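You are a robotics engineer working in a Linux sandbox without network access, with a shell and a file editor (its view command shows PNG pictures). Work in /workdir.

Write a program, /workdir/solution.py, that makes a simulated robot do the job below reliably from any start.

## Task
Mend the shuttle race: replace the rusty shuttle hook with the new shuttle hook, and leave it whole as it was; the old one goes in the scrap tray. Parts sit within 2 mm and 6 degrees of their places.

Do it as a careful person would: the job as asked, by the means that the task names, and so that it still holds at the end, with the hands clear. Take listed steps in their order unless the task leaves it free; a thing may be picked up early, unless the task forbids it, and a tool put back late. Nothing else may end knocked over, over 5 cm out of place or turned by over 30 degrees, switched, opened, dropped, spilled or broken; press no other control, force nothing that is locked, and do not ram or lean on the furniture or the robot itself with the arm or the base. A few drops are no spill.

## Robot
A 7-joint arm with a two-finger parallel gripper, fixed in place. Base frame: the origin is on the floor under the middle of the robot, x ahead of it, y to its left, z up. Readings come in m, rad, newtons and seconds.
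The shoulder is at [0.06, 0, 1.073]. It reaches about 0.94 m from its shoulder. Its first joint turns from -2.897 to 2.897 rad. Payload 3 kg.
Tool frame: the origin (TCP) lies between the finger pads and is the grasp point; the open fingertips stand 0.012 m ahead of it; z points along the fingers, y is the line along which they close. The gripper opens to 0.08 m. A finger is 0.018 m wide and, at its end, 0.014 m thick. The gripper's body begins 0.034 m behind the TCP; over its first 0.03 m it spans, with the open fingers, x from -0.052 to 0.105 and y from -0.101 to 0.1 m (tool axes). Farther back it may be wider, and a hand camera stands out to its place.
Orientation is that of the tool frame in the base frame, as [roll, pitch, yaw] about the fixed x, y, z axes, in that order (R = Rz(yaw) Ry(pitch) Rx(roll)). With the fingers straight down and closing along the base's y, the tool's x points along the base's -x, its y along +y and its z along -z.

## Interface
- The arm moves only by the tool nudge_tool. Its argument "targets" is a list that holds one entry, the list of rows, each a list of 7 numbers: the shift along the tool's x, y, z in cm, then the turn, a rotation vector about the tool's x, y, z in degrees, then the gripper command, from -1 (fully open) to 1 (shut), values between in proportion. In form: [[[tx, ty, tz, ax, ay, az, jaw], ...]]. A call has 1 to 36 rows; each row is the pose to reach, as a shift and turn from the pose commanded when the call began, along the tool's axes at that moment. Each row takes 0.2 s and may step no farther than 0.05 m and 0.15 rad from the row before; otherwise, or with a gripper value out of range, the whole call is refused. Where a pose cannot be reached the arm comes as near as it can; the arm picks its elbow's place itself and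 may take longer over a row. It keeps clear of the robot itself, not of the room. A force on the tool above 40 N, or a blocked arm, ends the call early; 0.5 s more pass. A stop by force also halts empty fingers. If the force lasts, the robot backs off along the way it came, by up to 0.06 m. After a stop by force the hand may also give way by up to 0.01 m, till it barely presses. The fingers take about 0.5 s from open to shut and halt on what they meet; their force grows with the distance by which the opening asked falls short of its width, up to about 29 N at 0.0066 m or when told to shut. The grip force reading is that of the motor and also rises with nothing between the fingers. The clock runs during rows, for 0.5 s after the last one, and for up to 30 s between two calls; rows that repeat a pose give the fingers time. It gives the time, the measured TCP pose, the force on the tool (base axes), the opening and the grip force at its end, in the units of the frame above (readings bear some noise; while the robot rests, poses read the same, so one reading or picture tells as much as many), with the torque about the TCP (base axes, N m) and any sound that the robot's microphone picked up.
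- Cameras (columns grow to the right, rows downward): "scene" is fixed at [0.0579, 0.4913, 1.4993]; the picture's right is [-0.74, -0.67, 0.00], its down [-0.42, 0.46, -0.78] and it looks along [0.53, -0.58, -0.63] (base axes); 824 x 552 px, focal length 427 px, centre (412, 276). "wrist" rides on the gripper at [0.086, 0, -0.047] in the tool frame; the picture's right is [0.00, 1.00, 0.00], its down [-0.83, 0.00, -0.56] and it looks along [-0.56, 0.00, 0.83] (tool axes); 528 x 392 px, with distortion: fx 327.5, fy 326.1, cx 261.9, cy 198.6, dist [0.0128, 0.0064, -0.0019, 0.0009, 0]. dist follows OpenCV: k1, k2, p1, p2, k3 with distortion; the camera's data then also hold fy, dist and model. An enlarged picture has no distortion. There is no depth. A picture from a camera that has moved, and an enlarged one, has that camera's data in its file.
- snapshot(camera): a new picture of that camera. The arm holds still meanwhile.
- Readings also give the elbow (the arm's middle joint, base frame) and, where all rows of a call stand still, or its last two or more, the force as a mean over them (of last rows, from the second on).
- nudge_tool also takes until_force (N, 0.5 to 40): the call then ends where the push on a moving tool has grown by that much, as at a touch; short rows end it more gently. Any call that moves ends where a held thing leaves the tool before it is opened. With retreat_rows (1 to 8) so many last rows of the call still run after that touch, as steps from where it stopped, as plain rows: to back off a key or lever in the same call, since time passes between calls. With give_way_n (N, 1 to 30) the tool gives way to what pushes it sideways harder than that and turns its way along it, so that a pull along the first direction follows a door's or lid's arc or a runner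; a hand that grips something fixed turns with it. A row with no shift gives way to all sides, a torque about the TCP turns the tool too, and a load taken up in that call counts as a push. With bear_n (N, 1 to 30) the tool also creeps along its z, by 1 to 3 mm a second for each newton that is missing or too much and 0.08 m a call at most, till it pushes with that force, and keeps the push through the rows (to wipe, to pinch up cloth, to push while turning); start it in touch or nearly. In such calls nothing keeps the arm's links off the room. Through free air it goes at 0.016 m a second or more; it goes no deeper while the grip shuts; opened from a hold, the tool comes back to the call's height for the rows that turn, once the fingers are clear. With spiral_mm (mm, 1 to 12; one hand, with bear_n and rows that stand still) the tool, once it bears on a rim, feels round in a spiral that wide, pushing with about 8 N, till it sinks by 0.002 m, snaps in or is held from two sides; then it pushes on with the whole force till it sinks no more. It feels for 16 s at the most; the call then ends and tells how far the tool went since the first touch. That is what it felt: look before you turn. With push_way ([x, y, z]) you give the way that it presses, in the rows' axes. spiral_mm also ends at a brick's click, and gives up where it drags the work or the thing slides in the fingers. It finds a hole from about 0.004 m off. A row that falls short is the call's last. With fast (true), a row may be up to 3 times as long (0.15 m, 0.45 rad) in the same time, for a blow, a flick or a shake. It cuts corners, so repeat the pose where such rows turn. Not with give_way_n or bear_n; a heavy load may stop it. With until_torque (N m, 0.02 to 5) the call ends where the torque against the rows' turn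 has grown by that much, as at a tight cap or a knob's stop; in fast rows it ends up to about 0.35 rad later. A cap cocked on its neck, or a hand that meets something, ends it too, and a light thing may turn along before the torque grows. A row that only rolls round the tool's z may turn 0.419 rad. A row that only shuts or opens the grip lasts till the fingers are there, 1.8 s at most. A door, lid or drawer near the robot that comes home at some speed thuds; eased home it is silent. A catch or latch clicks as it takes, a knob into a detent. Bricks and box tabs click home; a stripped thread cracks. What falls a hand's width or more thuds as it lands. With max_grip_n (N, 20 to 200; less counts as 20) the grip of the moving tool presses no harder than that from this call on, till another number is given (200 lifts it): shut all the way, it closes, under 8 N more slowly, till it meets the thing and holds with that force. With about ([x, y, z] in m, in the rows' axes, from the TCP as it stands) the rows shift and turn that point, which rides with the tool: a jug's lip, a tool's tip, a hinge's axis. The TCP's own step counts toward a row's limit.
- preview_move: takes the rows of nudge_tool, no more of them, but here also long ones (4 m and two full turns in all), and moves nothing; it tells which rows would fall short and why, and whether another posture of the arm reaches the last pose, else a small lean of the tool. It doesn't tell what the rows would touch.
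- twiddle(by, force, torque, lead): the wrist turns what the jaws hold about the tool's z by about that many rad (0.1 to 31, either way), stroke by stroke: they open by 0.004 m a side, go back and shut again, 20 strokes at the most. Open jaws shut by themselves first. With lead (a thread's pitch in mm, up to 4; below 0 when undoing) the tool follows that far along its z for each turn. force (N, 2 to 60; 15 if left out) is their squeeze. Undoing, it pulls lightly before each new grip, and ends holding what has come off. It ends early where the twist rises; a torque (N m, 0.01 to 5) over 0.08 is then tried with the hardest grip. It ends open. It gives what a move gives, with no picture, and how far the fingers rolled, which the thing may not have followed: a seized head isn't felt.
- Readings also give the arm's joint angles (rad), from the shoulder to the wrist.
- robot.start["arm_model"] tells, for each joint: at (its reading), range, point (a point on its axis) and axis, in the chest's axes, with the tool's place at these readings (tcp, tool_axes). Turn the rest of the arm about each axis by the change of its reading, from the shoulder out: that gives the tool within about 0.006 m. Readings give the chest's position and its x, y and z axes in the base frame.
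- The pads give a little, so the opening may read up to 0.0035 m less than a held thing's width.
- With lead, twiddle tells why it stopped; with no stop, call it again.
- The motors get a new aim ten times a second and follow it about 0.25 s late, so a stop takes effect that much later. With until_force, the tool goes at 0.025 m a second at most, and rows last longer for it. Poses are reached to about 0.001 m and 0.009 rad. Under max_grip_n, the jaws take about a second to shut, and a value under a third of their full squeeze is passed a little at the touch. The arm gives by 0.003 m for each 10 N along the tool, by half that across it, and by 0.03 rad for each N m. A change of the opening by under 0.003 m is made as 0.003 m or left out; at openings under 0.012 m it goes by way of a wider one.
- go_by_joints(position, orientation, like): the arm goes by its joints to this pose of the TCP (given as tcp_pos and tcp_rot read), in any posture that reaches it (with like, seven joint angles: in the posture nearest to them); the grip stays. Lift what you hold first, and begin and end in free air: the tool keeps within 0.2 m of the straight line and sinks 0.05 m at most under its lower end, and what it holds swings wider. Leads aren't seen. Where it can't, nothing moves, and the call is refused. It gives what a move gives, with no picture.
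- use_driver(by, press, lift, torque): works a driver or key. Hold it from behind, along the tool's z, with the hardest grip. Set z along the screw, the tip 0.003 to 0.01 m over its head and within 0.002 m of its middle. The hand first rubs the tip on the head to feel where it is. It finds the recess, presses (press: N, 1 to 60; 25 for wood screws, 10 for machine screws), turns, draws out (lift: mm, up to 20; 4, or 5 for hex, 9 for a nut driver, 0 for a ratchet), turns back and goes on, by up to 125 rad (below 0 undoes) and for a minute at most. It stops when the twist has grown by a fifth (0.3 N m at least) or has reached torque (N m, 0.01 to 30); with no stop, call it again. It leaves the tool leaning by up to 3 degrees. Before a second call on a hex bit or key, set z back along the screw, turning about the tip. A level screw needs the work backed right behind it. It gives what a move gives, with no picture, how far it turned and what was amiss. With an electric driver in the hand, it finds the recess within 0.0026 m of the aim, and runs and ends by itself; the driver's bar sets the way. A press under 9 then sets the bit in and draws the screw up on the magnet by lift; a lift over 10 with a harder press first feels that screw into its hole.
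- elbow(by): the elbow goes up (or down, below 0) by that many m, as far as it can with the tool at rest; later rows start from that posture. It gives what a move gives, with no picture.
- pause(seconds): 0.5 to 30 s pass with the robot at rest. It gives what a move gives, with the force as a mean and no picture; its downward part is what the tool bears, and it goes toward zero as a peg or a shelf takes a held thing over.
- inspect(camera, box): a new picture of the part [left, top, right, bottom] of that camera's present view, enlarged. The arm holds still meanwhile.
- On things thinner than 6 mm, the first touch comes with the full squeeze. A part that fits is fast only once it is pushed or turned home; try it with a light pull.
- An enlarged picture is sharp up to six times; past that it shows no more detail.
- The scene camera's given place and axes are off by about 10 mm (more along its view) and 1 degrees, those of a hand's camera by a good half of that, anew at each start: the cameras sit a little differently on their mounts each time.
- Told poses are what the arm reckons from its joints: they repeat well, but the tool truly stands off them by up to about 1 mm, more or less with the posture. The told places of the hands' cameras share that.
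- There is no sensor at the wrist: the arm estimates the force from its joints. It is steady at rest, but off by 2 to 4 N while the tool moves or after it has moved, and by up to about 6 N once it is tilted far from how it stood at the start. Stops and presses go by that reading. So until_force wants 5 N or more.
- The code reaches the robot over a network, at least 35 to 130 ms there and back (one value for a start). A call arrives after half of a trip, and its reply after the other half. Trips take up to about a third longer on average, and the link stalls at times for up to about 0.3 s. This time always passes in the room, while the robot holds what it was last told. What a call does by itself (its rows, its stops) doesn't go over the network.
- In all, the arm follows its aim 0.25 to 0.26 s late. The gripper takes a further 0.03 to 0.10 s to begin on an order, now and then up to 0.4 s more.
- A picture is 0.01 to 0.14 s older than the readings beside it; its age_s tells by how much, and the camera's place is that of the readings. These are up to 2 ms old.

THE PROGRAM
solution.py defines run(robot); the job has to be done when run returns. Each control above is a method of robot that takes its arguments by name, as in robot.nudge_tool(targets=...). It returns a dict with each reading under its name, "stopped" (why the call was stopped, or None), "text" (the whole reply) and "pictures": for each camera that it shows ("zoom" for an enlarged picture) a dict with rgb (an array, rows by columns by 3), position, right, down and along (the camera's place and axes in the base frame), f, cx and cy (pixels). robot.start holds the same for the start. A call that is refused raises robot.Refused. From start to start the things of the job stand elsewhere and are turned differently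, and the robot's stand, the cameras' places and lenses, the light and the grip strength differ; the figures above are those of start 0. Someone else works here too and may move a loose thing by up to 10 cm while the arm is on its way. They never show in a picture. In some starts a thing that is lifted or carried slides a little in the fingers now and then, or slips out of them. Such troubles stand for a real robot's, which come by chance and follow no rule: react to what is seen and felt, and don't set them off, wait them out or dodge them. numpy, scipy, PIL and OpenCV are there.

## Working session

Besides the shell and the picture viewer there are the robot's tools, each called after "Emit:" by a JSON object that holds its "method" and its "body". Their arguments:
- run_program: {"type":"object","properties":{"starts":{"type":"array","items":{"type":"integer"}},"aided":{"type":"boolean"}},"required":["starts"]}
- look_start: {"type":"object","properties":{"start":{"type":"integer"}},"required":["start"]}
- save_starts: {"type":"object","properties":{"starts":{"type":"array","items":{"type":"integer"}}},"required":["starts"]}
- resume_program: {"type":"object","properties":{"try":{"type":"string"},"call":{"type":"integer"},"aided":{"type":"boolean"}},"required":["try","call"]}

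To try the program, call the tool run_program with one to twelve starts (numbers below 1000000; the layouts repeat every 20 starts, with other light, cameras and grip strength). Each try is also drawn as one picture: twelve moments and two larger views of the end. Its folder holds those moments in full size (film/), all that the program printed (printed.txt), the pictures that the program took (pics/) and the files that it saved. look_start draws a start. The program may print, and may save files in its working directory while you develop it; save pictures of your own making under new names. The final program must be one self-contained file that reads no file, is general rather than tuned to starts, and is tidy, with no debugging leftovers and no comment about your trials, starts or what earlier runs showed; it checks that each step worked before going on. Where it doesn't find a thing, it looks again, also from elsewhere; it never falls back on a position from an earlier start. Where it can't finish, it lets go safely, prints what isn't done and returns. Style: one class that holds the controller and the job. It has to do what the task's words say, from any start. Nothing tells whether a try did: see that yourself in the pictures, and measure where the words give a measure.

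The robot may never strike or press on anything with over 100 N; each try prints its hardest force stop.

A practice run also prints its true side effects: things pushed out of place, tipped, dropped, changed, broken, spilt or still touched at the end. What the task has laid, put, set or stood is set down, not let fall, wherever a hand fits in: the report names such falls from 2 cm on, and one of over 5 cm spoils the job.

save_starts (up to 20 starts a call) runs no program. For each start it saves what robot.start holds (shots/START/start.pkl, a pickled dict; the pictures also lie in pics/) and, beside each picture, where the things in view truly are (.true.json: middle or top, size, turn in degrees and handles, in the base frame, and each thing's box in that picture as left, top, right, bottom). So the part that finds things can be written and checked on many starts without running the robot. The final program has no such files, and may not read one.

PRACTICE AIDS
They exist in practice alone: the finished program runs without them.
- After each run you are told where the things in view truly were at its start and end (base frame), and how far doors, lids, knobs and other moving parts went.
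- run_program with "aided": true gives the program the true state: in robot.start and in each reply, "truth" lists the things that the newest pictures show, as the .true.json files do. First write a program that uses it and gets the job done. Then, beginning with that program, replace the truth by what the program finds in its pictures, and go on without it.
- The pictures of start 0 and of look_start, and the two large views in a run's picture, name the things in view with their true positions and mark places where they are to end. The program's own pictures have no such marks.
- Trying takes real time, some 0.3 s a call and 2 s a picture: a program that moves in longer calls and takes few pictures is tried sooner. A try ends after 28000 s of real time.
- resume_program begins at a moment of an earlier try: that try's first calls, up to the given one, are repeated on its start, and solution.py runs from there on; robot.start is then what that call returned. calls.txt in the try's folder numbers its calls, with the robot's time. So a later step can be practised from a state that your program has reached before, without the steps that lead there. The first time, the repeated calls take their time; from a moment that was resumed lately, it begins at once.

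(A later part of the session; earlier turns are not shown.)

```bash
cd /workdir; ls; ls dev | head -80; cat dev/mk.sh; wc -l src/*
```

```text
dev
pics
runs
shots
solution.py
src
start0
a.png
b.png
c1.py
c2.py
cal17.pkl
cal17b.pkl
cal5002.pkl
drop.py
e0.py
e1.py
e10.py
e11.py
e12.py
e13.py
e14.py
e15.py
e16.py
e17.py
e18.py
e19.py
e2.py
e20.py
e21.py
e22.py
e23.py
e24.py
e25.py
e26.py
e3.py
e4.py
e5.py
e6.py
e7.py
e8.py
e9.py
ed.py
ex.py
g1.py
g2.py
g3.py
g4.py
g5.py
g6.py
g7.py
g8.py
g9.py
geo.py
lib0.py
m.png
m1.py
m2.py
m3.py
m4.py
m5.py
mk.sh
mont.py
ol.py
ov.py
ov0.jpg
ov1.jpg
ov2.jpg
ov3.jpg
ov4.jpg
par3.pkl
par7.pkl
q.py
res.py
rows.pkl
show.py
src_039
src_045
src_056
src_059
src_060
src_069
stress.py
sum.py
t1.py
t10.py
t11.py
#!/bin/bash
cd /workdir; cat src/*.py > solution.py; for f in "$@"; do cat dev/$f.py >> solution.py; done; python3 -c "import runpy; runpy.run_path('solution.py')" && wc -l solution.py
   76 src/a_head.py
  117 src/b_shapes.py
  172 src/c_vision.py
   38 src/d_map.py
  299 src/e_arm.py
  402 src/f_find.py
  313 src/g_job.py
 1417 total
```

```bash
cd /workdir; sed -n 1,480p src/g_job.py
```

```text
    # The job

    def approach(self, name, place):
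        """Stand over a part as it will be gripped and measure it; gives the name of its shape, and the grasp."""
        self.travel(self.over(self.plan_grasp(name, place)))
        for _ in range(2):
            name = self.measure(name)
            grasp = self.plan_grasp(name, place)
            change = self.stance(self.over(grasp)) - self.stance(self.tool)
            if self.place_of(name) == place or max(norm(change[:3]), norm(change[3:])) < 12:
                break
            self.travel(self.over(grasp))
        return name, grasp

    def close_on(self, name, grasp):
        """Come down to a grasp by feel and shut the fingers gently."""
        self.fingers(PARTS[name].gape)
        tight = self.clearance(grasp, self.tall, self.opening) < 5
        if not self.move(level(0, 0, 16) @ grasp, 15, feel=tight) or not self.move(grasp, 4, feel=True):
            if self.tool[2, 3] > grasp[2, 3] + 2.5:
                raise RuntimeError(f'the fingers met something over the {name}')
        self.fingers(0, max_grip_n=20)

    def shift_block(self, pose):
        """Take the block by the open race, as one takes the ring, and set it down at a pose nearby."""
        name, ring = 'race ring', PARTS['race ring']
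        points, heading = self.obstacles(name, True), self.stance(self.tool)[3]
        grip = max((self.grip_on(ring, turn - 90, 0) for turn in ring.turns),
                   key=lambda grip: self.fitness(self.seat(name) @ grip, name, points)
                   - abs(self.stance(self.seat(name) @ grip)[3] - heading) / 150)
        self.travel(self.over(self.seat(name) @ grip))
        self.measure_block(self.look(self.seat(name), 45))
        self.close_on(name, self.seat(name) @ grip)
        goal = pose @ inv(self.at['block']) @ self.tool
        if self.opening > ring.width / 2 and self.rise(10, 1.5, max_grip_n=200):
            self.move(level(0, 0, 5) @ goal, 3)
            self.lower(self.tool[2, 3] - goal[2, 3] + 4)
            self.set_block(pose)
        self.fingers(ring.gape)
        self.move(self.over(self.tool), 10)
        self.measure_block(self.look(self.seat(name), 45))

    def pick(self, name, grasp):
        """Take a part, see how it sits in the fingers and lift it clear."""
        part = PARTS[name]
        self.close_on(name, grasp)
        if abs(self.opening - part.width) > 2.5:
            self.fingers(part.gape)
            raise RuntimeError(f'the fingers missed the {name}')
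        view = self.look(self.at[name] @ level(0, 0, 8), 32)
        self.held, self.grip, self.snapped = name, inv(self.tool) @ self.at[name], False
        self.grip[1, 3] = 0
        self.measure_hold(view, lifted=False)
        if not self.pull_free():
            self.let_go()
            raise RuntimeError(f'the {name} does not come off')
        if name in self.seated:
            self.seated.remove(name)
        if not self.rise(max(self.table + CARRY_HEIGHT + self.depth(self.tool) - self.tool[2, 3], 2), 6):
            raise RuntimeError(f'the {name} did not lift off')

    def pull_free(self):
        """Lift the held part a little, and put it back if the block comes with it. Tells whether it is free."""
        unloaded = self.force[2]
        for _ in range(3):
            self.rise(8.5, 1.5, max_grip_n=200)
            if unloaded - self.force[2] < 9:
                return True
            self.rise(-8.5, 3)
        return False

    def hover(self, pose):
        """Carry the held part over a pose; gives a view of both."""
        self.travel(self.at_height(pose, self.table + CARRY_HEIGHT) @ inv(self.grip))
        middle = (pose[:3, 3] + (self.tool @ self.grip)[:3, 3] + [0, 0, 10]) / 2
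        view = self.look(level(*middle), 25 + 0.6 * (self.table + CARRY_HEIGHT - pose[2, 3]))
        self.measure_hold(view)
        return view

    def let_go(self):
        name, self.held = self.held, None
        self.at[name] = self.tool @ self.grip
        self.fingers(PARTS[name].gape)
        self.move(self.over(self.tool), 10)

    def set_down(self, pose, slack=3.0):
        """Lower the held part to a pose on a flat support and let go, unless it stops more than slack short of it."""
        name, goal = self.held, pose @ inv(self.grip)
        if self.move(level(0, 0, 35) @ goal, 15) and self.move(level(0, 0, 4) @ goal, 5, feel=True):
            self.lower(self.tool[2, 3] - goal[2, 3] + 0.5)
        if self.tool[2, 3] > goal[2, 3] + slack:
            return False
        self.let_go()
        self.at[name] = self.upright(self.at[name], pose[2, 3] - self.table)
        return True

    def park(self):
        """Set the held part down on the mat, at a spot that is seen to be bare."""
        name, free, slack = self.held, self.free.copy(), 3.0
        for _ in range(8):
            pose = self.plan_parking(name, free.copy())
            view = self.hover(pose)
            area = np.vstack([PARTS[name].outline * [share, share, 0, 1, 1, 1] for share in (0.4, 0.8, 1.1)])
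            area = area[self.unhidden(view, pose, area, self.screens())]
            pixels = self.pixels(view, self.to_camera(view, pose), area)
            if not len(area) or self.is_green(self.sample(view, pixels[None])).mean() > 0.95:
                if self.set_down(pose, slack):
                    return
                slack += 10
            cell = np.rint((inv(self.mat) @ pose)[:2, 3] / 2).astype(int) + len(free) // 2
            cv2.circle(free, cell.tolist(), 10, 0, -1)
        raise RuntimeError(f'no bare spot was found for the {name}')

    def turn_over(self):
        """Right the held part on a roomy spot, by quarter turns from a hand that leans back to one that leans ahead."""
        name, part = self.held, PARTS[self.held]
        self.park()
        rolls = [self.at[name] @ hand for hand in part.rolls]
        self.travel(self.over(rolls[0]))
        self.move(level(0, 0, 16) @ rolls[0], 15)
        for take, leave in zip(rolls[::2], rolls[1::2]):
            self.move(take, 4, feel=True)
            self.fingers(0, max_grip_n=20)
            if self.opening < part.width - 3:
                break
            self.rise(15, 3)
            self.move(level(0, 0, 15) @ leave)
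            self.lower(19)
            self.fingers(part.width + 5)
        self.fingers(part.gape)
        self.move(self.over(self.tool), 10)
        self.note(faces(name)[0], self.at[name])

    def scrap(self):
        """Set the held part down in the middle of the scrap tray."""
        name = self.held
        for _ in range(3):
            middle, yaw = self.at['tray'][:2, 3], yaw_of(self.tool @ self.grip)
            points = self.obstacles(name)
            poses = {turn: level(*middle, self.table + TRAY_FLOOR, yaw + turn) for turn in range(-180, 180, 10)}
            pose = poses[max(poses, key=lambda turn: self.fitness(poses[turn] @ inv(self.grip), name, points)
                             - abs(turn) / 40)]
            self.hover(pose)
            self.at['tray'], match = self.spot(self.look(), 'tray', self.at['tray'], 25, 15)
            if match < 0.4:
                raise RuntimeError('the scrap tray is not where it was')
            if norm(self.at['tray'][:2, 3] - middle) < 6 and self.set_down(pose, 6):
                return
        raise RuntimeError(f'the {name} does not go into the scrap tray')

    def line_up(self, pose):
        """Bring the held part to a pose as exactly as the arm allows."""
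        self.move(pose @ inv(self.grip), 5, feel=True)
        for _ in range(3):
            if not self.measure_hold(self.look(pose @ level(0, 0, 8), 32)):
                raise RuntimeError(f'the {self.held} has shifted in the fingers')
            error = (pose - self.tool @ self.grip)[:3, 3] * [1, 1, 0]
            if norm(error) < 0.45:
                return
            self.nudge([level(*0.7 * error @ self.tool[:3, :3])])

    def off_seat(self):
        """How far the held part is from its seat, in the block's axes."""
        return (inv(self.seat(self.held)) @ self.tool @ self.grip)[:3, 3]

    def insert(self):
        """Set the held part into the race; after a miss it is measured anew and aimed a little to one side."""
        name, part = self.held, PARTS[self.held]
        for x, y in ((0, 0), (0, 0), (0.4, -0.4), (-0.4, 0.4), (0.4, 0.4), (-0.4, -0.4)):
            self.measure_block(self.hover(self.seat(name)))
            if not self.fits_race(name, self.grip):
                return self.park()
            mouth = self.at['block'] @ level(0, HOOK_AIM if name == 'new hook' else 0, part.rim + 3)
            if name == 'bobbin case':
                mouth[:2, 3] = self.at['bobbin'][:2, 3]
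            self.line_up(mouth @ level(x, y, 0))
            self.lower(self.off_seat()[2] + 1)
            if self.off_seat()[2] > 2.5 and part.press:
                self.nudge([np.eye(4)] * 2, bear_n=9, spiral_mm=3)
            if self.off_seat()[2] < 2.5:
                return self.settle()
            if not self.pull_free():
                self.let_go()
                raise RuntimeError(f'the {name} has jammed')
        raise RuntimeError(f'the {name} does not go into the race')

    def settle(self):
        """Let go of a part that has gone in; the case first draws the bobbin to the middle."""
        name = self.held
        if name == 'bobbin case' and norm(self.off_seat()[:2]) > 0.8 and not self.snapped:
            self.rise(2.5, 1.5)
            self.line_up(level(0, 0, 3.5) @ self.seat(name))
            self.lower(4.5)
        self.let_go()
        self.at[name] = self.seat(name)
        self.seated.append(name)

    def press_home(self, name):
        """Push a snap fit home with both fingertips. Tells whether the part now holds as it should."""
        if not PARTS[name].press:
            return True
        opening, top = PARTS[name].press
        for _ in range(2):
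            if not self.snapped:
                self.fingers(opening)
                self.move(level(*self.at[name][:3, 3] + [0, 0, top + 17], yaw_of(self.tool)) @ FINGERS_DOWN, 10)
                self.lower(5)
                self.nudge([np.eye(4)] * 8, bear_n=30, give_way_n=3)
                self.rise(30, 6)
        return self.snapped

    def deliver(self, place):
        """Take the held part to a place; one that is held unfit for the race is first set down to be taken anew."""
        if place == 'tray':
            self.scrap()
        elif place == 'race' and PARTS[self.held].rolls:
            self.turn_over()
        elif place == 'race' and self.fits_race(self.held, self.grip):
            self.insert()
        else:
            self.park()

    def recover(self, name):
        """After a setback: get clear, set down what is held, and look over the whole mat again.

        Tells whether the step is done after all, with the rusty hook in the scrap tray.
        """
        if self.held:
            self.park()
        self.move(self.over(self.tool), 10)
        self.fingers(80)
        views = []
        for thing in ('block', 'tray'):
            self.find_loose(views, thing)
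        if 'rusty' in name and any(map(self.shows_scrap, views)):
            self.note(name, self.at['tray'] @ level(0, 0, TRAY_FLOOR))
            self.lost = None
            return True
        if name not in self.seated:
            misled = self.lost is not None
            self.lost = self.lost if misled else self.at[name]
            self.find_loose(views, name, patience=0 if misled else 2)
        return False

    def bring(self, name, place):
        """Bring a part to its place, and see that it lies there. A block that was set aside for it is set back."""
        trouble, home, self.failed_turns = None, None, []
        for _ in range(16):
            try:
                if trouble and self.recover(self.lying(name)):
                    return
                trouble = None
                name, grasp = self.approach(self.lying(name), place)
                if self.place_of(name) == place and (place != 'race' or self.press_home(name)):
                    if home is None or not self.block_may_go(home):
                        return
                    aside, home = home, None
                else:
                    aside = self.plan_way_out(name, grasp)
                    home = self.at['block'] if home is None and aside is not None else home
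                if aside is None:
                    self.pick(name, grasp)
                    self.deliver(place)
                else:
                    self.shift_block(aside)
            except self.troubles as setback:
                trouble = setback
                self.failed_turns.append(self.turn)
                print(f'Setback: {setback}.')
        raise RuntimeError(trouble or f'the {name} does not come to rest in its place')

    def withdraw(self):
        """Set down whatever is still held and take the hand away."""
        if self.held:
            try:
                self.park()
            except self.troubles:
                if self.held:
                    self.lower(min(self.tool[2, 3] - self.table, 140), 4)
                    self.let_go()
        if self.mat is not None:
            self.move(self.at_height(self.tool, max(self.tool[2, 3], self.table + 100)), 10)
            self.travel(self.overlook(self.mat[:2, 3], -135))

    def prepare(self):
        """Survey the bench; each new attempt looks from other places."""
        for _ in range(3):
            try:
                return self.survey()
            except self.troubles as setback:
                print(f'Setback: {setback}.')
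        raise RuntimeError('the bench was not made out')

    def mend(self):
        """Do the steps in their order, and tell what is left if one can't be done."""
        left = list(STEPS)
        try:
            self.prepare()
            while left:
                self.bring(*left[0])
                left.pop(0)
            print('The new hook is in, the race is whole again and the rusty hook lies in the scrap tray.')
        except self.troubles as trouble:
            print(f'Stopped: {trouble}. Not done:', ', '.join(f'{name} to the {place}' for name, place in left))
        try:
            self.withdraw()
        except self.troubles as trouble:
            print(f'The hand could not withdraw: {trouble}.')


def run(robot):
    ShuttleRace(robot).mend()
```

```bash
cd /workdir; cat src/a_head.py src/b_shapes.py src/c_vision.py src/d_map.py
```

```text
"""Mend the shuttle race: strip it, scrap the rusty hook, fit the new one and rebuild it.

Lengths are in mm and angles in degrees. A pose is a 4 x 4 matrix. A part's own frame has
its origin on the part's axis, at its underside. An outline is an array of edge points,
each row a position and the direction of the edge there.
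"""
from itertools import cycle, product
from types import SimpleNamespace

import cv2
import numpy as np
from numpy.linalg import inv, norm
from scipy.spatial.transform import Rotation


def moved(start, change):
    """A pose shifted by change[:3] and turned about its origin by the vector change[3:]."""
    result = start.copy()
    result[:3, 3] += change[:3]
    result[:3, :3] = cv2.Rodrigues(np.radians(np.array(change[3:], float)))[0] @ start[:3, :3]
    return result


def level(x, y, z, yaw=0.0):
    """An upright pose."""
    return moved(np.eye(4), [x, y, z, 0, 0, yaw])


def yaw_of(pose):
    return np.degrees(np.arctan2(pose[1, 0], pose[0, 0]))


def tilt_of(pose):
    return np.degrees(np.arccos(min(1.0, abs(pose[2, 2]))))


def wrap(angle):
    return (angle + 180) % 360 - 180


def carried(pose, points):
    """Where points that are given in a pose's own frame lie."""
    return points[..., :3] @ pose[:3, :3].T + pose[:3, 3]


def polar(radius, angle, z):
    return radius * np.cos(np.radians(angle)), radius * np.sin(np.radians(angle)), z


def arc(radius, z, first=0, last=360, at=(0, 0), pitch=1.5):
    """The outline of a level arc, with a point every pitch."""
    count = max(8, int(radius * np.radians(last - first) / pitch))
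    t = np.radians(first + (last - first) * (np.arange(count) + 0.5) / count)
    return np.column_stack([at[0] + radius * np.cos(t), at[1] + radius * np.sin(t), z + 0 * t,
                            -np.sin(t), np.cos(t), 0 * t])


def line(a, b, pitch=1.0):
    """The outline of a straight edge, with a point every pitch."""
    span = np.subtract(b, a, dtype=float)
    count = max(2, int(norm(span) / pitch))
    t = (np.arange(count)[:, None] + 0.5) / count
    return np.hstack([a + t * span, np.tile(span / norm(span), (count, 1))])


def placed(pose, outline):
    """An outline that is given in a pose's own frame, as it lies."""
    return np.hstack([carried(pose, outline), outline[:, 3:] @ pose[:3, :3].T])


def mirrored(*pieces):
    """Outline pieces together with their mirror images across x = 0."""
    half = np.vstack(pieces)
    return np.vstack([half, half * [-1, 1, 1, -1, 1, 1]])


# The shapes of the things. The block is a plate with two lugs, two posts and the cup of the race.
PLATE = mirrored(line((54.7, -40, 23.5), (54.7, 40, 23.5), 4), line((28, 41.7, 23.5), (52, 41.7, 23.5), 4),
                 line((0, -41.7, 23.5), (52, -41.7, 23.5), 4))
BLOCK = np.vstack([PLATE, mirrored(
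    line((44.3, -7, 26.6), (44.3, 7, 26.6)), line((33, 7.85, 26.6), (43, 7.85, 26.6)),
    line((33, -7.85, 26.6), (43, -7.85, 26.6)), arc(3.9, 28.3, at=(37, 0), pitch=1), arc(0.9, 55.3, at=(7, 33.4)))])
POSTS = mirrored(line((7, 33.4, 24), (7, 33.4, 57), 3))
CUP = arc(21.7, 41)
RING = np.vstack([arc(28, 10, pitch=3), arc(28.8, 9, pitch=3), arc(17.35, 10)])
BOBBIN = np.vstack([arc(10.2, 12, pitch=1), arc(2.9, 12, pitch=0.7)])
CASE = np.vstack([arc(11.2, 15.1, 112, 428), arc(12.25, 14, 112, 428), mirrored(
    line((3.95, 11.5, 14.7), (2.85, 35, 14.7)), line((0, 37.2, 14.7), (1.5, 37.2, 14.7)),
    line((9, -2, 15.9), (9, 2, 15.9)), line((0, 2.6, 15.9), (8, 2.6, 15.9)), line((0, -2.6, 15.9), (8, -2.6, 15.9)))])
HOOK = np.vstack([arc(20.8, 5, -10, 183), arc(16.55, 5, -10, 171, pitch=3), arc(12.35, 2.8, 142, 348, pitch=1),
                  line(polar(16.55, -12, 5), polar(20.8, -12, 5), 0.5),
                  line(polar(16.55, 172, 5), polar(20.9, 193, 5), 0.7),
                  line(polar(12.35, -6.4, 2.8), polar(16.5, -11.6, 2.8), 0.7),
                  line(polar(12.35, 134, 2.8), polar(16.5, 139, 2.8), 0.7), arc(1.1, 15)])
# Upside down, the hook rests on its pin and its rim. The side by which each part is righted lies toward -y.
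ON_PIN = moved(np.diag([-1.0, 1, -1, 1]), [0, 0, 14.3, -26.4, -5.5, 0])
HOOK_BELOW = placed(ON_PIN, HOOK[HOOK[:, 2] < 6] * [1, 1, 0, 1, 1, 1])
RING_BELOW = np.vstack([arc(28.8, 10, pitch=3), arc(26.7, 10, pitch=3), arc(17.35, 3)])
CASE_BELOW = np.vstack([arc(12.25, 15.9), arc(11, 15.9), mirrored(
    line((3.5, -21, 2.6), (2.85, -35, 2.6)), line((0, -37.2, 2.6), (1.5, -37.2, 2.6)))])
ON_SIDE = moved(np.eye(4), [0, 6, 10.2, 90, 0, 0])
BOBBIN_SIDE = np.vstack([*(placed(ON_SIDE, arc(10.2, z, 20, 160, pitch=1)) for z in (0, 1.2, 10.8, 12)),
                         mirrored(line((8.6, -3.5, 10.5), (8.6, 3.5, 10.5), 0.4))])
TRAY = mirrored(line((42.5, -30, 19), (42.5, 30, 19), 3), line((0, 37.5, 19), (35, 37.5, 19), 3),
                line((0, -37.5, 19), (35, -37.5, 19), 3), line((39.5, -30, 19), (39.5, 30, 19), 3),
                line((0, 34.5, 19), (35, 34.5, 19), 3), line((0, -34.5, 19), (35, -34.5, 19), 3))

# The robot: the camera's nominal pose on the hand, a finger pad's front face, the hand's bulk and the camera mast.
MOUNT = np.eye(4)
MOUNT[:3, :3] = Rotation.from_euler('xyz', [-34.2, 0, 90], degrees=True).as_matrix()
MOUNT[:3, 3] = 85.6, -0.2, -47.3
PAD = np.vstack([line((9.4, -4.4, 0), (9.4, 7.6, 0), 0.5), line((2, -6, 0), (7, -6, 0)),
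                 line((2, 9.35, 0), (12, 9.35, 0))])
PAD_FACE = np.array([[0, 0, 1, 9], [1, 0, 0, 0], [0, 1, 0, 0], [0, 0, 0, 1.0]])
FINGERS_DOWN = np.diag([1.0, -1, -1, 1])
SHOULDER = np.array([60, 0, 1073.0])
HAND_BOXES = np.array([[[-22, -101, -60], [22, 101, -34]], [[-32, -102, -110], [32, 102, -55]],
                       [[-52, -17, -110], [-22, 17, -37]], [[22, -16, -100], [105, 16, -34]],
                       [[-60, -60, -260], [60, 60, -110]]], float)
MAST = np.array([-160, 172.0])
# The way over the mast: bearing, reach and height from the shoulder, lean of the hand, joint angles.
OVER_MAST = ((175, 520, 150, 0, (1.85, -0.4, 1.0, 1.9, 0.35, 1.4, 0.3)),
             (160, 340, 740, 80, (2.8, -0.5, 0, 1.2, 0, 1, 0)),
             (80, 340, 740, 80, (1.4, -0.5, 0, 1.2, 0, 1, 0)),
             (80, 520, 60, 0, (1.4, 0, 0, 2, 0, 1.1, 0)))

BENCH_HEIGHT = 780.0  # A first guess; the survey measures it.
CARRY_HEIGHT = 62.0  # A part's underside clears the posts.
TRAY_FLOOR = 4.0
PLATE_TOP, PLATE_HALF = 24.0, (55.0, 42.5)
HIGHEST_REST = 56.0  # Nothing that a part can fall on stands higher.
TIPPED = 4.0  # A part that tilts by more leans on something.
STEEPEST_GRASP = 50.0
HOOK_AIM = -0.7  # The hook has more play toward the driver than toward the wall of the race.
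# Places from which the mat is looked over: ahead of its middle and to the side, as seen from the shoulder.
VIEWPOINTS = ((-95, 0), (-135, -30), (-135, 30), (-45, 0), (-185, 0), (-10, -60), (-160, 70), (-10, 60), (-160, -70))

# seat: height in the race; rim: height at which the part lands when it misses the seat;
# grip: height of the TCP on the part; width and gape: finger opening on it and before taking it;
# turns: hand headings, from the part's -y, that meet a flat and miss the horn; foot: its lower edge;
# press: for a snap fit, the finger opening and the height on the part at which it is pushed home;
# patch: where its colour shows; tilts: how it may lean after a fall;
# rolls: for a part that lies upside down or on its side, the hand's poses to right it.
PARTS = {
    'bobbin case': SimpleNamespace(
        outline=CASE, foot=arc(12.25, 0.5), patch=None, round=False,
        seat=38, rim=51, grip=19, width=23.8, gape=40, press=(8, 15.9),
        turns=(12, -12, 36, -36, 168, -168, 144, -144), tilts=range(-30, 31, 15), rolls=[]),
    'bobbin': SimpleNamespace(
        outline=BOBBIN, foot=arc(10.2, 0.5), patch=np.vstack([arc(9.3, z) for z in (1.5, 5, 8)]), round=True,
        seat=38, rim=51, grip=19, width=19.2, gape=36, press=None,
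        turns=range(-162, 180, 36), tilts=range(-60, 61, 10), rolls=[]),
    'race ring': SimpleNamespace(
        outline=RING, foot=arc(28.8, 0.3, pitch=3), patch=arc(23, 10), round=True,
        seat=34, rim=41, grip=13.5, width=56.8, gape=74, press=(38, 10),
        turns=range(-170, 180, 20), tilts=range(-60, 61, 10), rolls=[]),
    'new hook': SimpleNamespace(
        outline=HOOK, foot=np.vstack([arc(12.35, 0.3, 150, 340), arc(20.8, 0.3, -10, 183)]), patch=arc(8, 2.8),
        round=False, seat=36, rim=41, grip=19, width=3.6, gape=18, press=None,
        turns=range(-180, 180, 10), tilts=range(-30, 31, 15), rolls=[]),
}


def add_upturned(name, rolls, **changes):
    """Enter the shape that a part has upside down. Each roll is a shift toward -y, a height and a lean."""
    poses = [level(0, -shift, height, -90) @ moved(FINGERS_DOWN, [0, 0, 0, 0, -lean, 0])
             for shift, height, lean in rolls]
    PARTS['upturned ' + name] = SimpleNamespace(**dict(vars(PARTS[name]), rolls=poses, **changes))


def faces(name):
    """The names of a part's shapes, whichever way up it lies."""
    return [other for other in PARTS if other.removeprefix('upturned ') == name.removeprefix('upturned ')]


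add_upturned('bobbin case', [(4, 20, -26), (-10, 21, 52), (0, 19, -26), (-7, 14, 44)],
             outline=CASE_BELOW, turns=range(-180, 180, 12))
add_upturned('bobbin', [(0, 16, -24), (-5, 17, 56)],
             outline=BOBBIN_SIDE, foot=arc(0.1, 0), patch=placed(ON_SIDE, arc(8.6, 6, 0, 180)), round=False,
             grip=16, turns=(0, 180), tilts=())
add_upturned('race ring', [(5, 15.2, -24), (-10, 34, 64), (0, 35, -34), (-6, 14, 44)],
             outline=RING_BELOW, patch=arc(22, 3), tilts=())
add_upturned('new hook', [(3, 20, -26), (-9, 25, 56), (0, 26, -29), (-5, 14, 44)],
             outline=HOOK_BELOW, foot=placed(ON_PIN, arc(20.8, 5, -10, 183)), patch=placed(ON_PIN, arc(8, 0)),
             width=41, gape=56, turns=(0, 12, -12, 180, 168, -168))
PARTS['rusty hook'], PARTS['upturned rusty hook'] = PARTS['new hook'], PARTS['upturned new hook']
AXES = {'upturned bobbin': ON_SIDE[:3, 2], 'upturned new hook': -ON_PIN[:3, 2], 'upturned rusty hook': -ON_PIN[:3, 2]}
THINGS = dict(PARTS, block=SimpleNamespace(outline=BLOCK, patch=None, round=False),
              tray=SimpleNamespace(outline=TRAY, patch=TRAY, round=False))
STEPS = [('bobbin case', 'mat'), ('bobbin', 'mat'), ('race ring', 'mat'), ('rusty hook', 'tray'),
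         ('new hook', 'race'), ('race ring', 'race'), ('bobbin', 'race'), ('bobbin case', 'race')]


class ShuttleRace:
    """The controller and the job. A step that goes wrong raises RuntimeError and is tried again."""

    def __init__(self, robot):
        self.robot = robot
        self.troubles = (RuntimeError, ValueError, cv2.error, robot.Refused)
        self.lens, self.bias = inv(MOUNT), np.zeros(3)  # From tool to camera axes; from read to pictured tool place.
        self.table, self.mat = BENCH_HEIGHT, None
        self.free, self.tall = None, np.zeros((0, 3))  # A chart of the mat, and points of the tall things round it.
        self.at = {}  # The pose in which each thing was last seen or left.
        self.lost = None  # Where a missing part was last known to be.
        self.seated = ['rusty hook', 'race ring', 'bobbin', 'bobbin case']
        self.held, self.grip = None, None  # The part in the hand, and its pose in tool axes.
        self.turn, self.failed_turns = 0, []
        self.jaw, self.snapped = -1.0, False
        self.viewpoints = cycle(VIEWPOINTS)
        self.read(robot.start)

    # Pictures

    @staticmethod
    def view_of(picture, opening=80.0):
        """A smoothed picture with its lens data, and the tool's pose and opening when it was taken."""
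        camera = np.eye(4)
        axes = np.column_stack([picture['right'], picture['down'], picture['along']])
        camera[:3, :3] = Rotation.from_matrix(axes).as_matrix()
        camera[:3, 3] = 1000 * np.asarray(picture['position'])
        return SimpleNamespace(
            image=cv2.GaussianBlur(picture['rgb'].astype('f4'), (0, 0), 0.9), f=picture['f'],
            centre=np.array([picture['cx'], picture['cy']]) - 0.5, tool=camera @ inv(MOUNT), opening=opening)

    def to_camera(self, view, pose):
        return self.lens @ inv(view.tool) @ pose

    @staticmethod
    def pixels(view, to_camera, points):
        seen = carried(to_camera, points)
        return view.centre + view.f * seen[..., :2] / np.maximum(seen[..., 2:], 1.0)

    @staticmethod
    def sample(view, pixels):
        return cv2.remap(view.image, pixels.astype('f4'), None, cv2.INTER_LINEAR,
                         borderMode=cv2.BORDER_REPLICATE)

    @staticmethod
    def inside(view, pixels, margin=3):
        return ((pixels > margin) & (pixels < np.array(view.image.shape[1::-1]) - 1 - margin)).all(-1)

    @staticmethod
    def finger_boxes(opening):
        """The fingers as boxes in tool axes, each a low and a high corner."""
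        half = opening / 2
        right = np.array([[[-9, half, -10], [9, half + 14, 9]], [[-7, half, 9], [7, half + 13, 12]],
                          [[-11, half, -40], [11, half + 26, -8]]])
        left = right.copy()
        left[:, :, 1] = -right[:, ::-1, 1]
        return np.vstack([right, left])

    def unhidden(self, view, pose, points, screens=()):
        """Which points show in the view, with neither a finger nor a screen (a box in tool axes) before them."""
        eye = inv(self.lens)[:3, 3]
        rays = carried(inv(view.tool) @ pose, points) - eye + 1e-6
        free = self.inside(view, self.pixels(view, self.to_camera(view, pose), points))
        for low, high in [*self.finger_boxes(view.opening), *screens]:
            a, b = (low - 0.5 - eye) / rays, (high + 0.5 - eye) / rays
            free &= np.minimum(a, b).max(-1) > np.minimum(np.maximum(a, b).min(-1), 1.0)
        return free

    def edges(self, view, to_camera, outline, reach):
        """The picture's edges next to an outline, within reach mm: places, normals and weights."""
        at = self.pixels(view, to_camera, outline)
        along = self.pixels(view, to_camera, outline[:, :3] + 0.1 * outline[:, 3:]) - at
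        along /= norm(along, axis=1, keepdims=True) + 1e-9
        normal = along[:, ::-1] * [-1, 1]
        span = max(2.0, reach * view.f / carried(to_camera, outline)[:, 2].mean())
        steps = np.arange(-np.ceil(span) - 1.5, np.ceil(span) + 1.6, 0.5)
        across = at[:, None] + normal[:, None] * steps[:, None]
        profile = sum(self.sample(view, across + k * along[:, None]) for k in (-1.5, 0, 1.5)) / 3
        slope = norm(profile[:, 2:] - profile[:, :-2], axis=-1)
        before, here, after, steps = slope[:, :-2], slope[:, 1:-1], slope[:, 2:], steps[2:-2]
        merit = (here >= before) * (here >= after) * here / (here + 10) * np.exp(-(steps / span) ** 2)
        best = np.arange(len(at)), merit.argmax(1)
        bend = np.minimum(before[best] - 2 * here[best] + after[best], -1e-6)
        offset = steps[best[1]] + np.clip(0.25 * (before[best] - after[best]) / bend, -0.5, 0.5)
        weight = (merit[best] > 0) * self.inside(view, at) * here[best] ** 2 / (here[best] ** 2 + 16)
        return at + normal * offset[:, None], normal, weight, span

    def align(self, sights, spread, reaches, guess=0.0):
        """Fit changes, of about the given spread, that lay outlines on the edges in their pictures.

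        sights(change) lists (view, to_camera, outline). Gives the change and each sight's share of matched edge.
        """
        spread = np.array(spread, float)
        change = guess + np.zeros(len(spread))
        for reach in reaches:
            found = [self.edges(*sight, reach) for sight in sights(change)]
            weight = np.concatenate([edge[2] for edge in found])
            width = np.concatenate([np.full(len(edge[2]), max(0.6, edge[3] / 4)) for edge in found])

            def misfit(trial):
                return np.concatenate([((self.pixels(*sight) - edge[0]) * edge[1]).sum(1)
                                       for sight, edge in zip(sights(trial), found)])

            error = misfit(change)
            slope = np.column_stack([(misfit(change + 0.01 * unit) - error) / 0.01 for unit in np.eye(len(change))])
            step = 0 * change
            for _ in range(6):
                trust = weight / (1 + ((error + slope @ step) / width) ** 2) / width ** 2 / 4
                step = np.linalg.solve(slope.T * trust @ slope + np.diag(spread ** -2),
                                       -slope.T @ (trust * error) - change / spread ** 2)
            change = change + step
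        matched = weight * np.exp(-(misfit(change) / 1.2) ** 2)
        ends = np.cumsum([len(edge[2]) for edge in found])[:-1]
        return change, [part.mean() for part in np.split(matched, ends)]

    def flat(self, view, pose, half, cell):
        """The view laid out on the x-y plane of a pose, and where it really shows that plane."""
        axis = np.arange(-half, half + cell / 2, cell)
        points = np.stack([*np.meshgrid(axis, axis), np.zeros((len(axis), len(axis)))], -1)
        pixels = self.pixels(view, self.to_camera(view, pose), points)
        return self.sample(view, pixels), self.inside(view, pixels), points

    def scan(self, view, outline, about, radius, turns=(np.eye(4),), count=3, cell=0.4):
        """The poses in the plane of about, within radius of it and turned so, that fit an outline to the view best."""
        height = np.median(outline[:, 2])
        outline = outline - [0, 0, height, 0, 0, 0]
        plane = about @ level(0, 0, height)
        eye = inv(self.to_camera(view, plane))[:3, 3]
        cell = max(cell, 0.8 * norm(eye) / view.f, radius / 150)
        casts = [turn[:2, :3].T - np.outer(turn[2, :3], eye[:2] / eye[2]) for turn in turns]
        size = int(max(norm(outline[:, :3] @ cast, axis=1).max() for cast in casts) / cell) + 2
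        image, shown, points = self.flat(view, plane, radius + size * cell, cell)
        gradient = cv2.Sobel(image, -1, 1, 0) + 1j * cv2.Sobel(image, -1, 0, 1)
        field = shown * (gradient ** 2).sum(-1) / ((abs(gradient) ** 2).sum(-1) + 30 ** 2)
        field = cv2.GaussianBlur(np.dstack([field.real, field.imag]).astype('f4'), (0, 0), 0.7)
        best, which = -1.0, 0
        for index, cast in enumerate(casts):
            column, row = np.rint(outline[:, :3] @ cast / cell).astype(int).T + size
            double = 2 * np.arctan2(*(outline[:, 3:] @ cast).T[::-1])
            template = np.zeros((2 * size + 1, 2 * size + 1, 2), 'f4')
            np.add.at(template, (row, column), -np.column_stack([np.cos(double), np.sin(double)]) / len(row))
            score = cv2.matchTemplate(field, template, cv2.TM_CCORR)
            best, which = np.maximum(best, score), np.where(score > best, index, which)
        points = points[size:-size, size:-size]
        poses = []
        for _ in range(count):
            peak = np.unravel_index(best.argmax(), best.shape)
            poses.append(plane @ level(*points[peak]) @ turns[which[peak]] @ level(0, 0, -height))
            best[norm(points - points[peak], axis=-1) < max(2.0, radius / 20)] = -1
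        return poses

    def refine(self, view, outline, pose, spread, reaches=(1.5, 0.8, 0.5, 0.3, 0.3), screens=(), axes=np.eye(4)):
        """A pose fitted to one view, and its share of matched edge. The spread counts along axes."""
        shown = self.unhidden(view, pose, outline, screens)
        if shown.mean() < 0.2:
            return pose, 0.0
        start, to_camera = inv(axes) @ pose, self.to_camera(view, axes)
        change, (match,) = self.align(lambda d: [(view, to_camera @ moved(start, d), outline[shown])], spread, reaches)
        return axes @ moved(start, change), match

    @staticmethod
    def best_fit(fit, starts, steps=((0.9, 0, 0, 0, 0, 0), (0, 0.9, 0, 0, 0, 0)), rounds=1):
        """The best result of fit(start), over the starts and over steps to either side from the best of them."""
        best = max(map(fit, starts), key=lambda result: result[1])
        for _ in range(rounds):
            nearby = [fit(best[0] @ moved(np.eye(4), sign * np.array(step))) for step in steps for sign in (1, -1)]
            best = max([best, *nearby], key=lambda result: result[1])
        return best

    @staticmethod
    def pad_outline(opening):
        return mirrored(PAD + [opening / 2, 0, 0, 0, 0, 0])

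    def tall_things(self, views, table):
        """Points of whatever stands more than 30 mm over the table, by stereo between the views."""
        first = views[0]
        rows, columns = np.indices(first.image.shape[:2])
        to_base = inv(self.to_camera(first, np.eye(4)))
        pixels = np.dstack([columns, rows])
        rays = np.dstack([(pixels - first.centre) / first.f, np.ones(rows.shape)]) @ to_base[:3, :3].T
        eye = to_base[:3, 3]
        details = [SimpleNamespace(image=view.image - cv2.GaussianBlur(view.image, (0, 0), 4)) for view in views]
        heights = np.array([-1e5, -1000, 0, 300, 500, 600, 660, 700, *(table + np.arange(-50, 200, 6.0))])
        costs = []
        for z in heights:
            points = eye + rays * ((z - eye[2]) / np.minimum(rays[..., 2:], -0.05))
            cost = 0
            for view, detail in zip(views[1:], details[1:]):
                there = self.pixels(view, self.to_camera(view, np.eye(4)), points)
                gap = abs(self.sample(detail, there) - details[0].image).mean(-1)
                cost = cost + cv2.blur(np.where(self.inside(view, there), gap, 4).astype('f4'), (7, 7))
            costs.append(cost / (len(views) - 1))
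        costs = np.array(costs)
        z, best, low = heights[costs.argmin(0)], costs.min(0), costs[heights < table + 20].min(0)
        sure = (z > table + 30) & (low > 2.2 * best + 1)
        sure &= abs(z - cv2.medianBlur(z.astype('f4'), 5)) < 7
        sure = cv2.morphologyEx(sure.astype('u1'), cv2.MORPH_OPEN, np.ones((3, 3), 'u1')) > 0
        points = (eye + rays * ((z - eye[2]) / np.minimum(rays[..., 2], -0.05))[..., None])[sure]
        cells, counts = np.unique(np.rint(points / 6), axis=0, return_counts=True)
        return 6 * cells[counts >= 4]

    @staticmethod
    def is_green(colours):
        hue, saturation, value = np.moveaxis(cv2.cvtColor(colours / np.float32(255), cv2.COLOR_RGB2HSV), -1, 0)
        return (hue > 104) & (hue < 184) & (saturation > 0.2) & (value < 0.6)

    @staticmethod
    def is_rusty(colours):
        red, green, blue = np.moveaxis(colours, -1, 0)
        return (red > 1.25 * green) & (green - blue > 0.2 * (red - blue))
```

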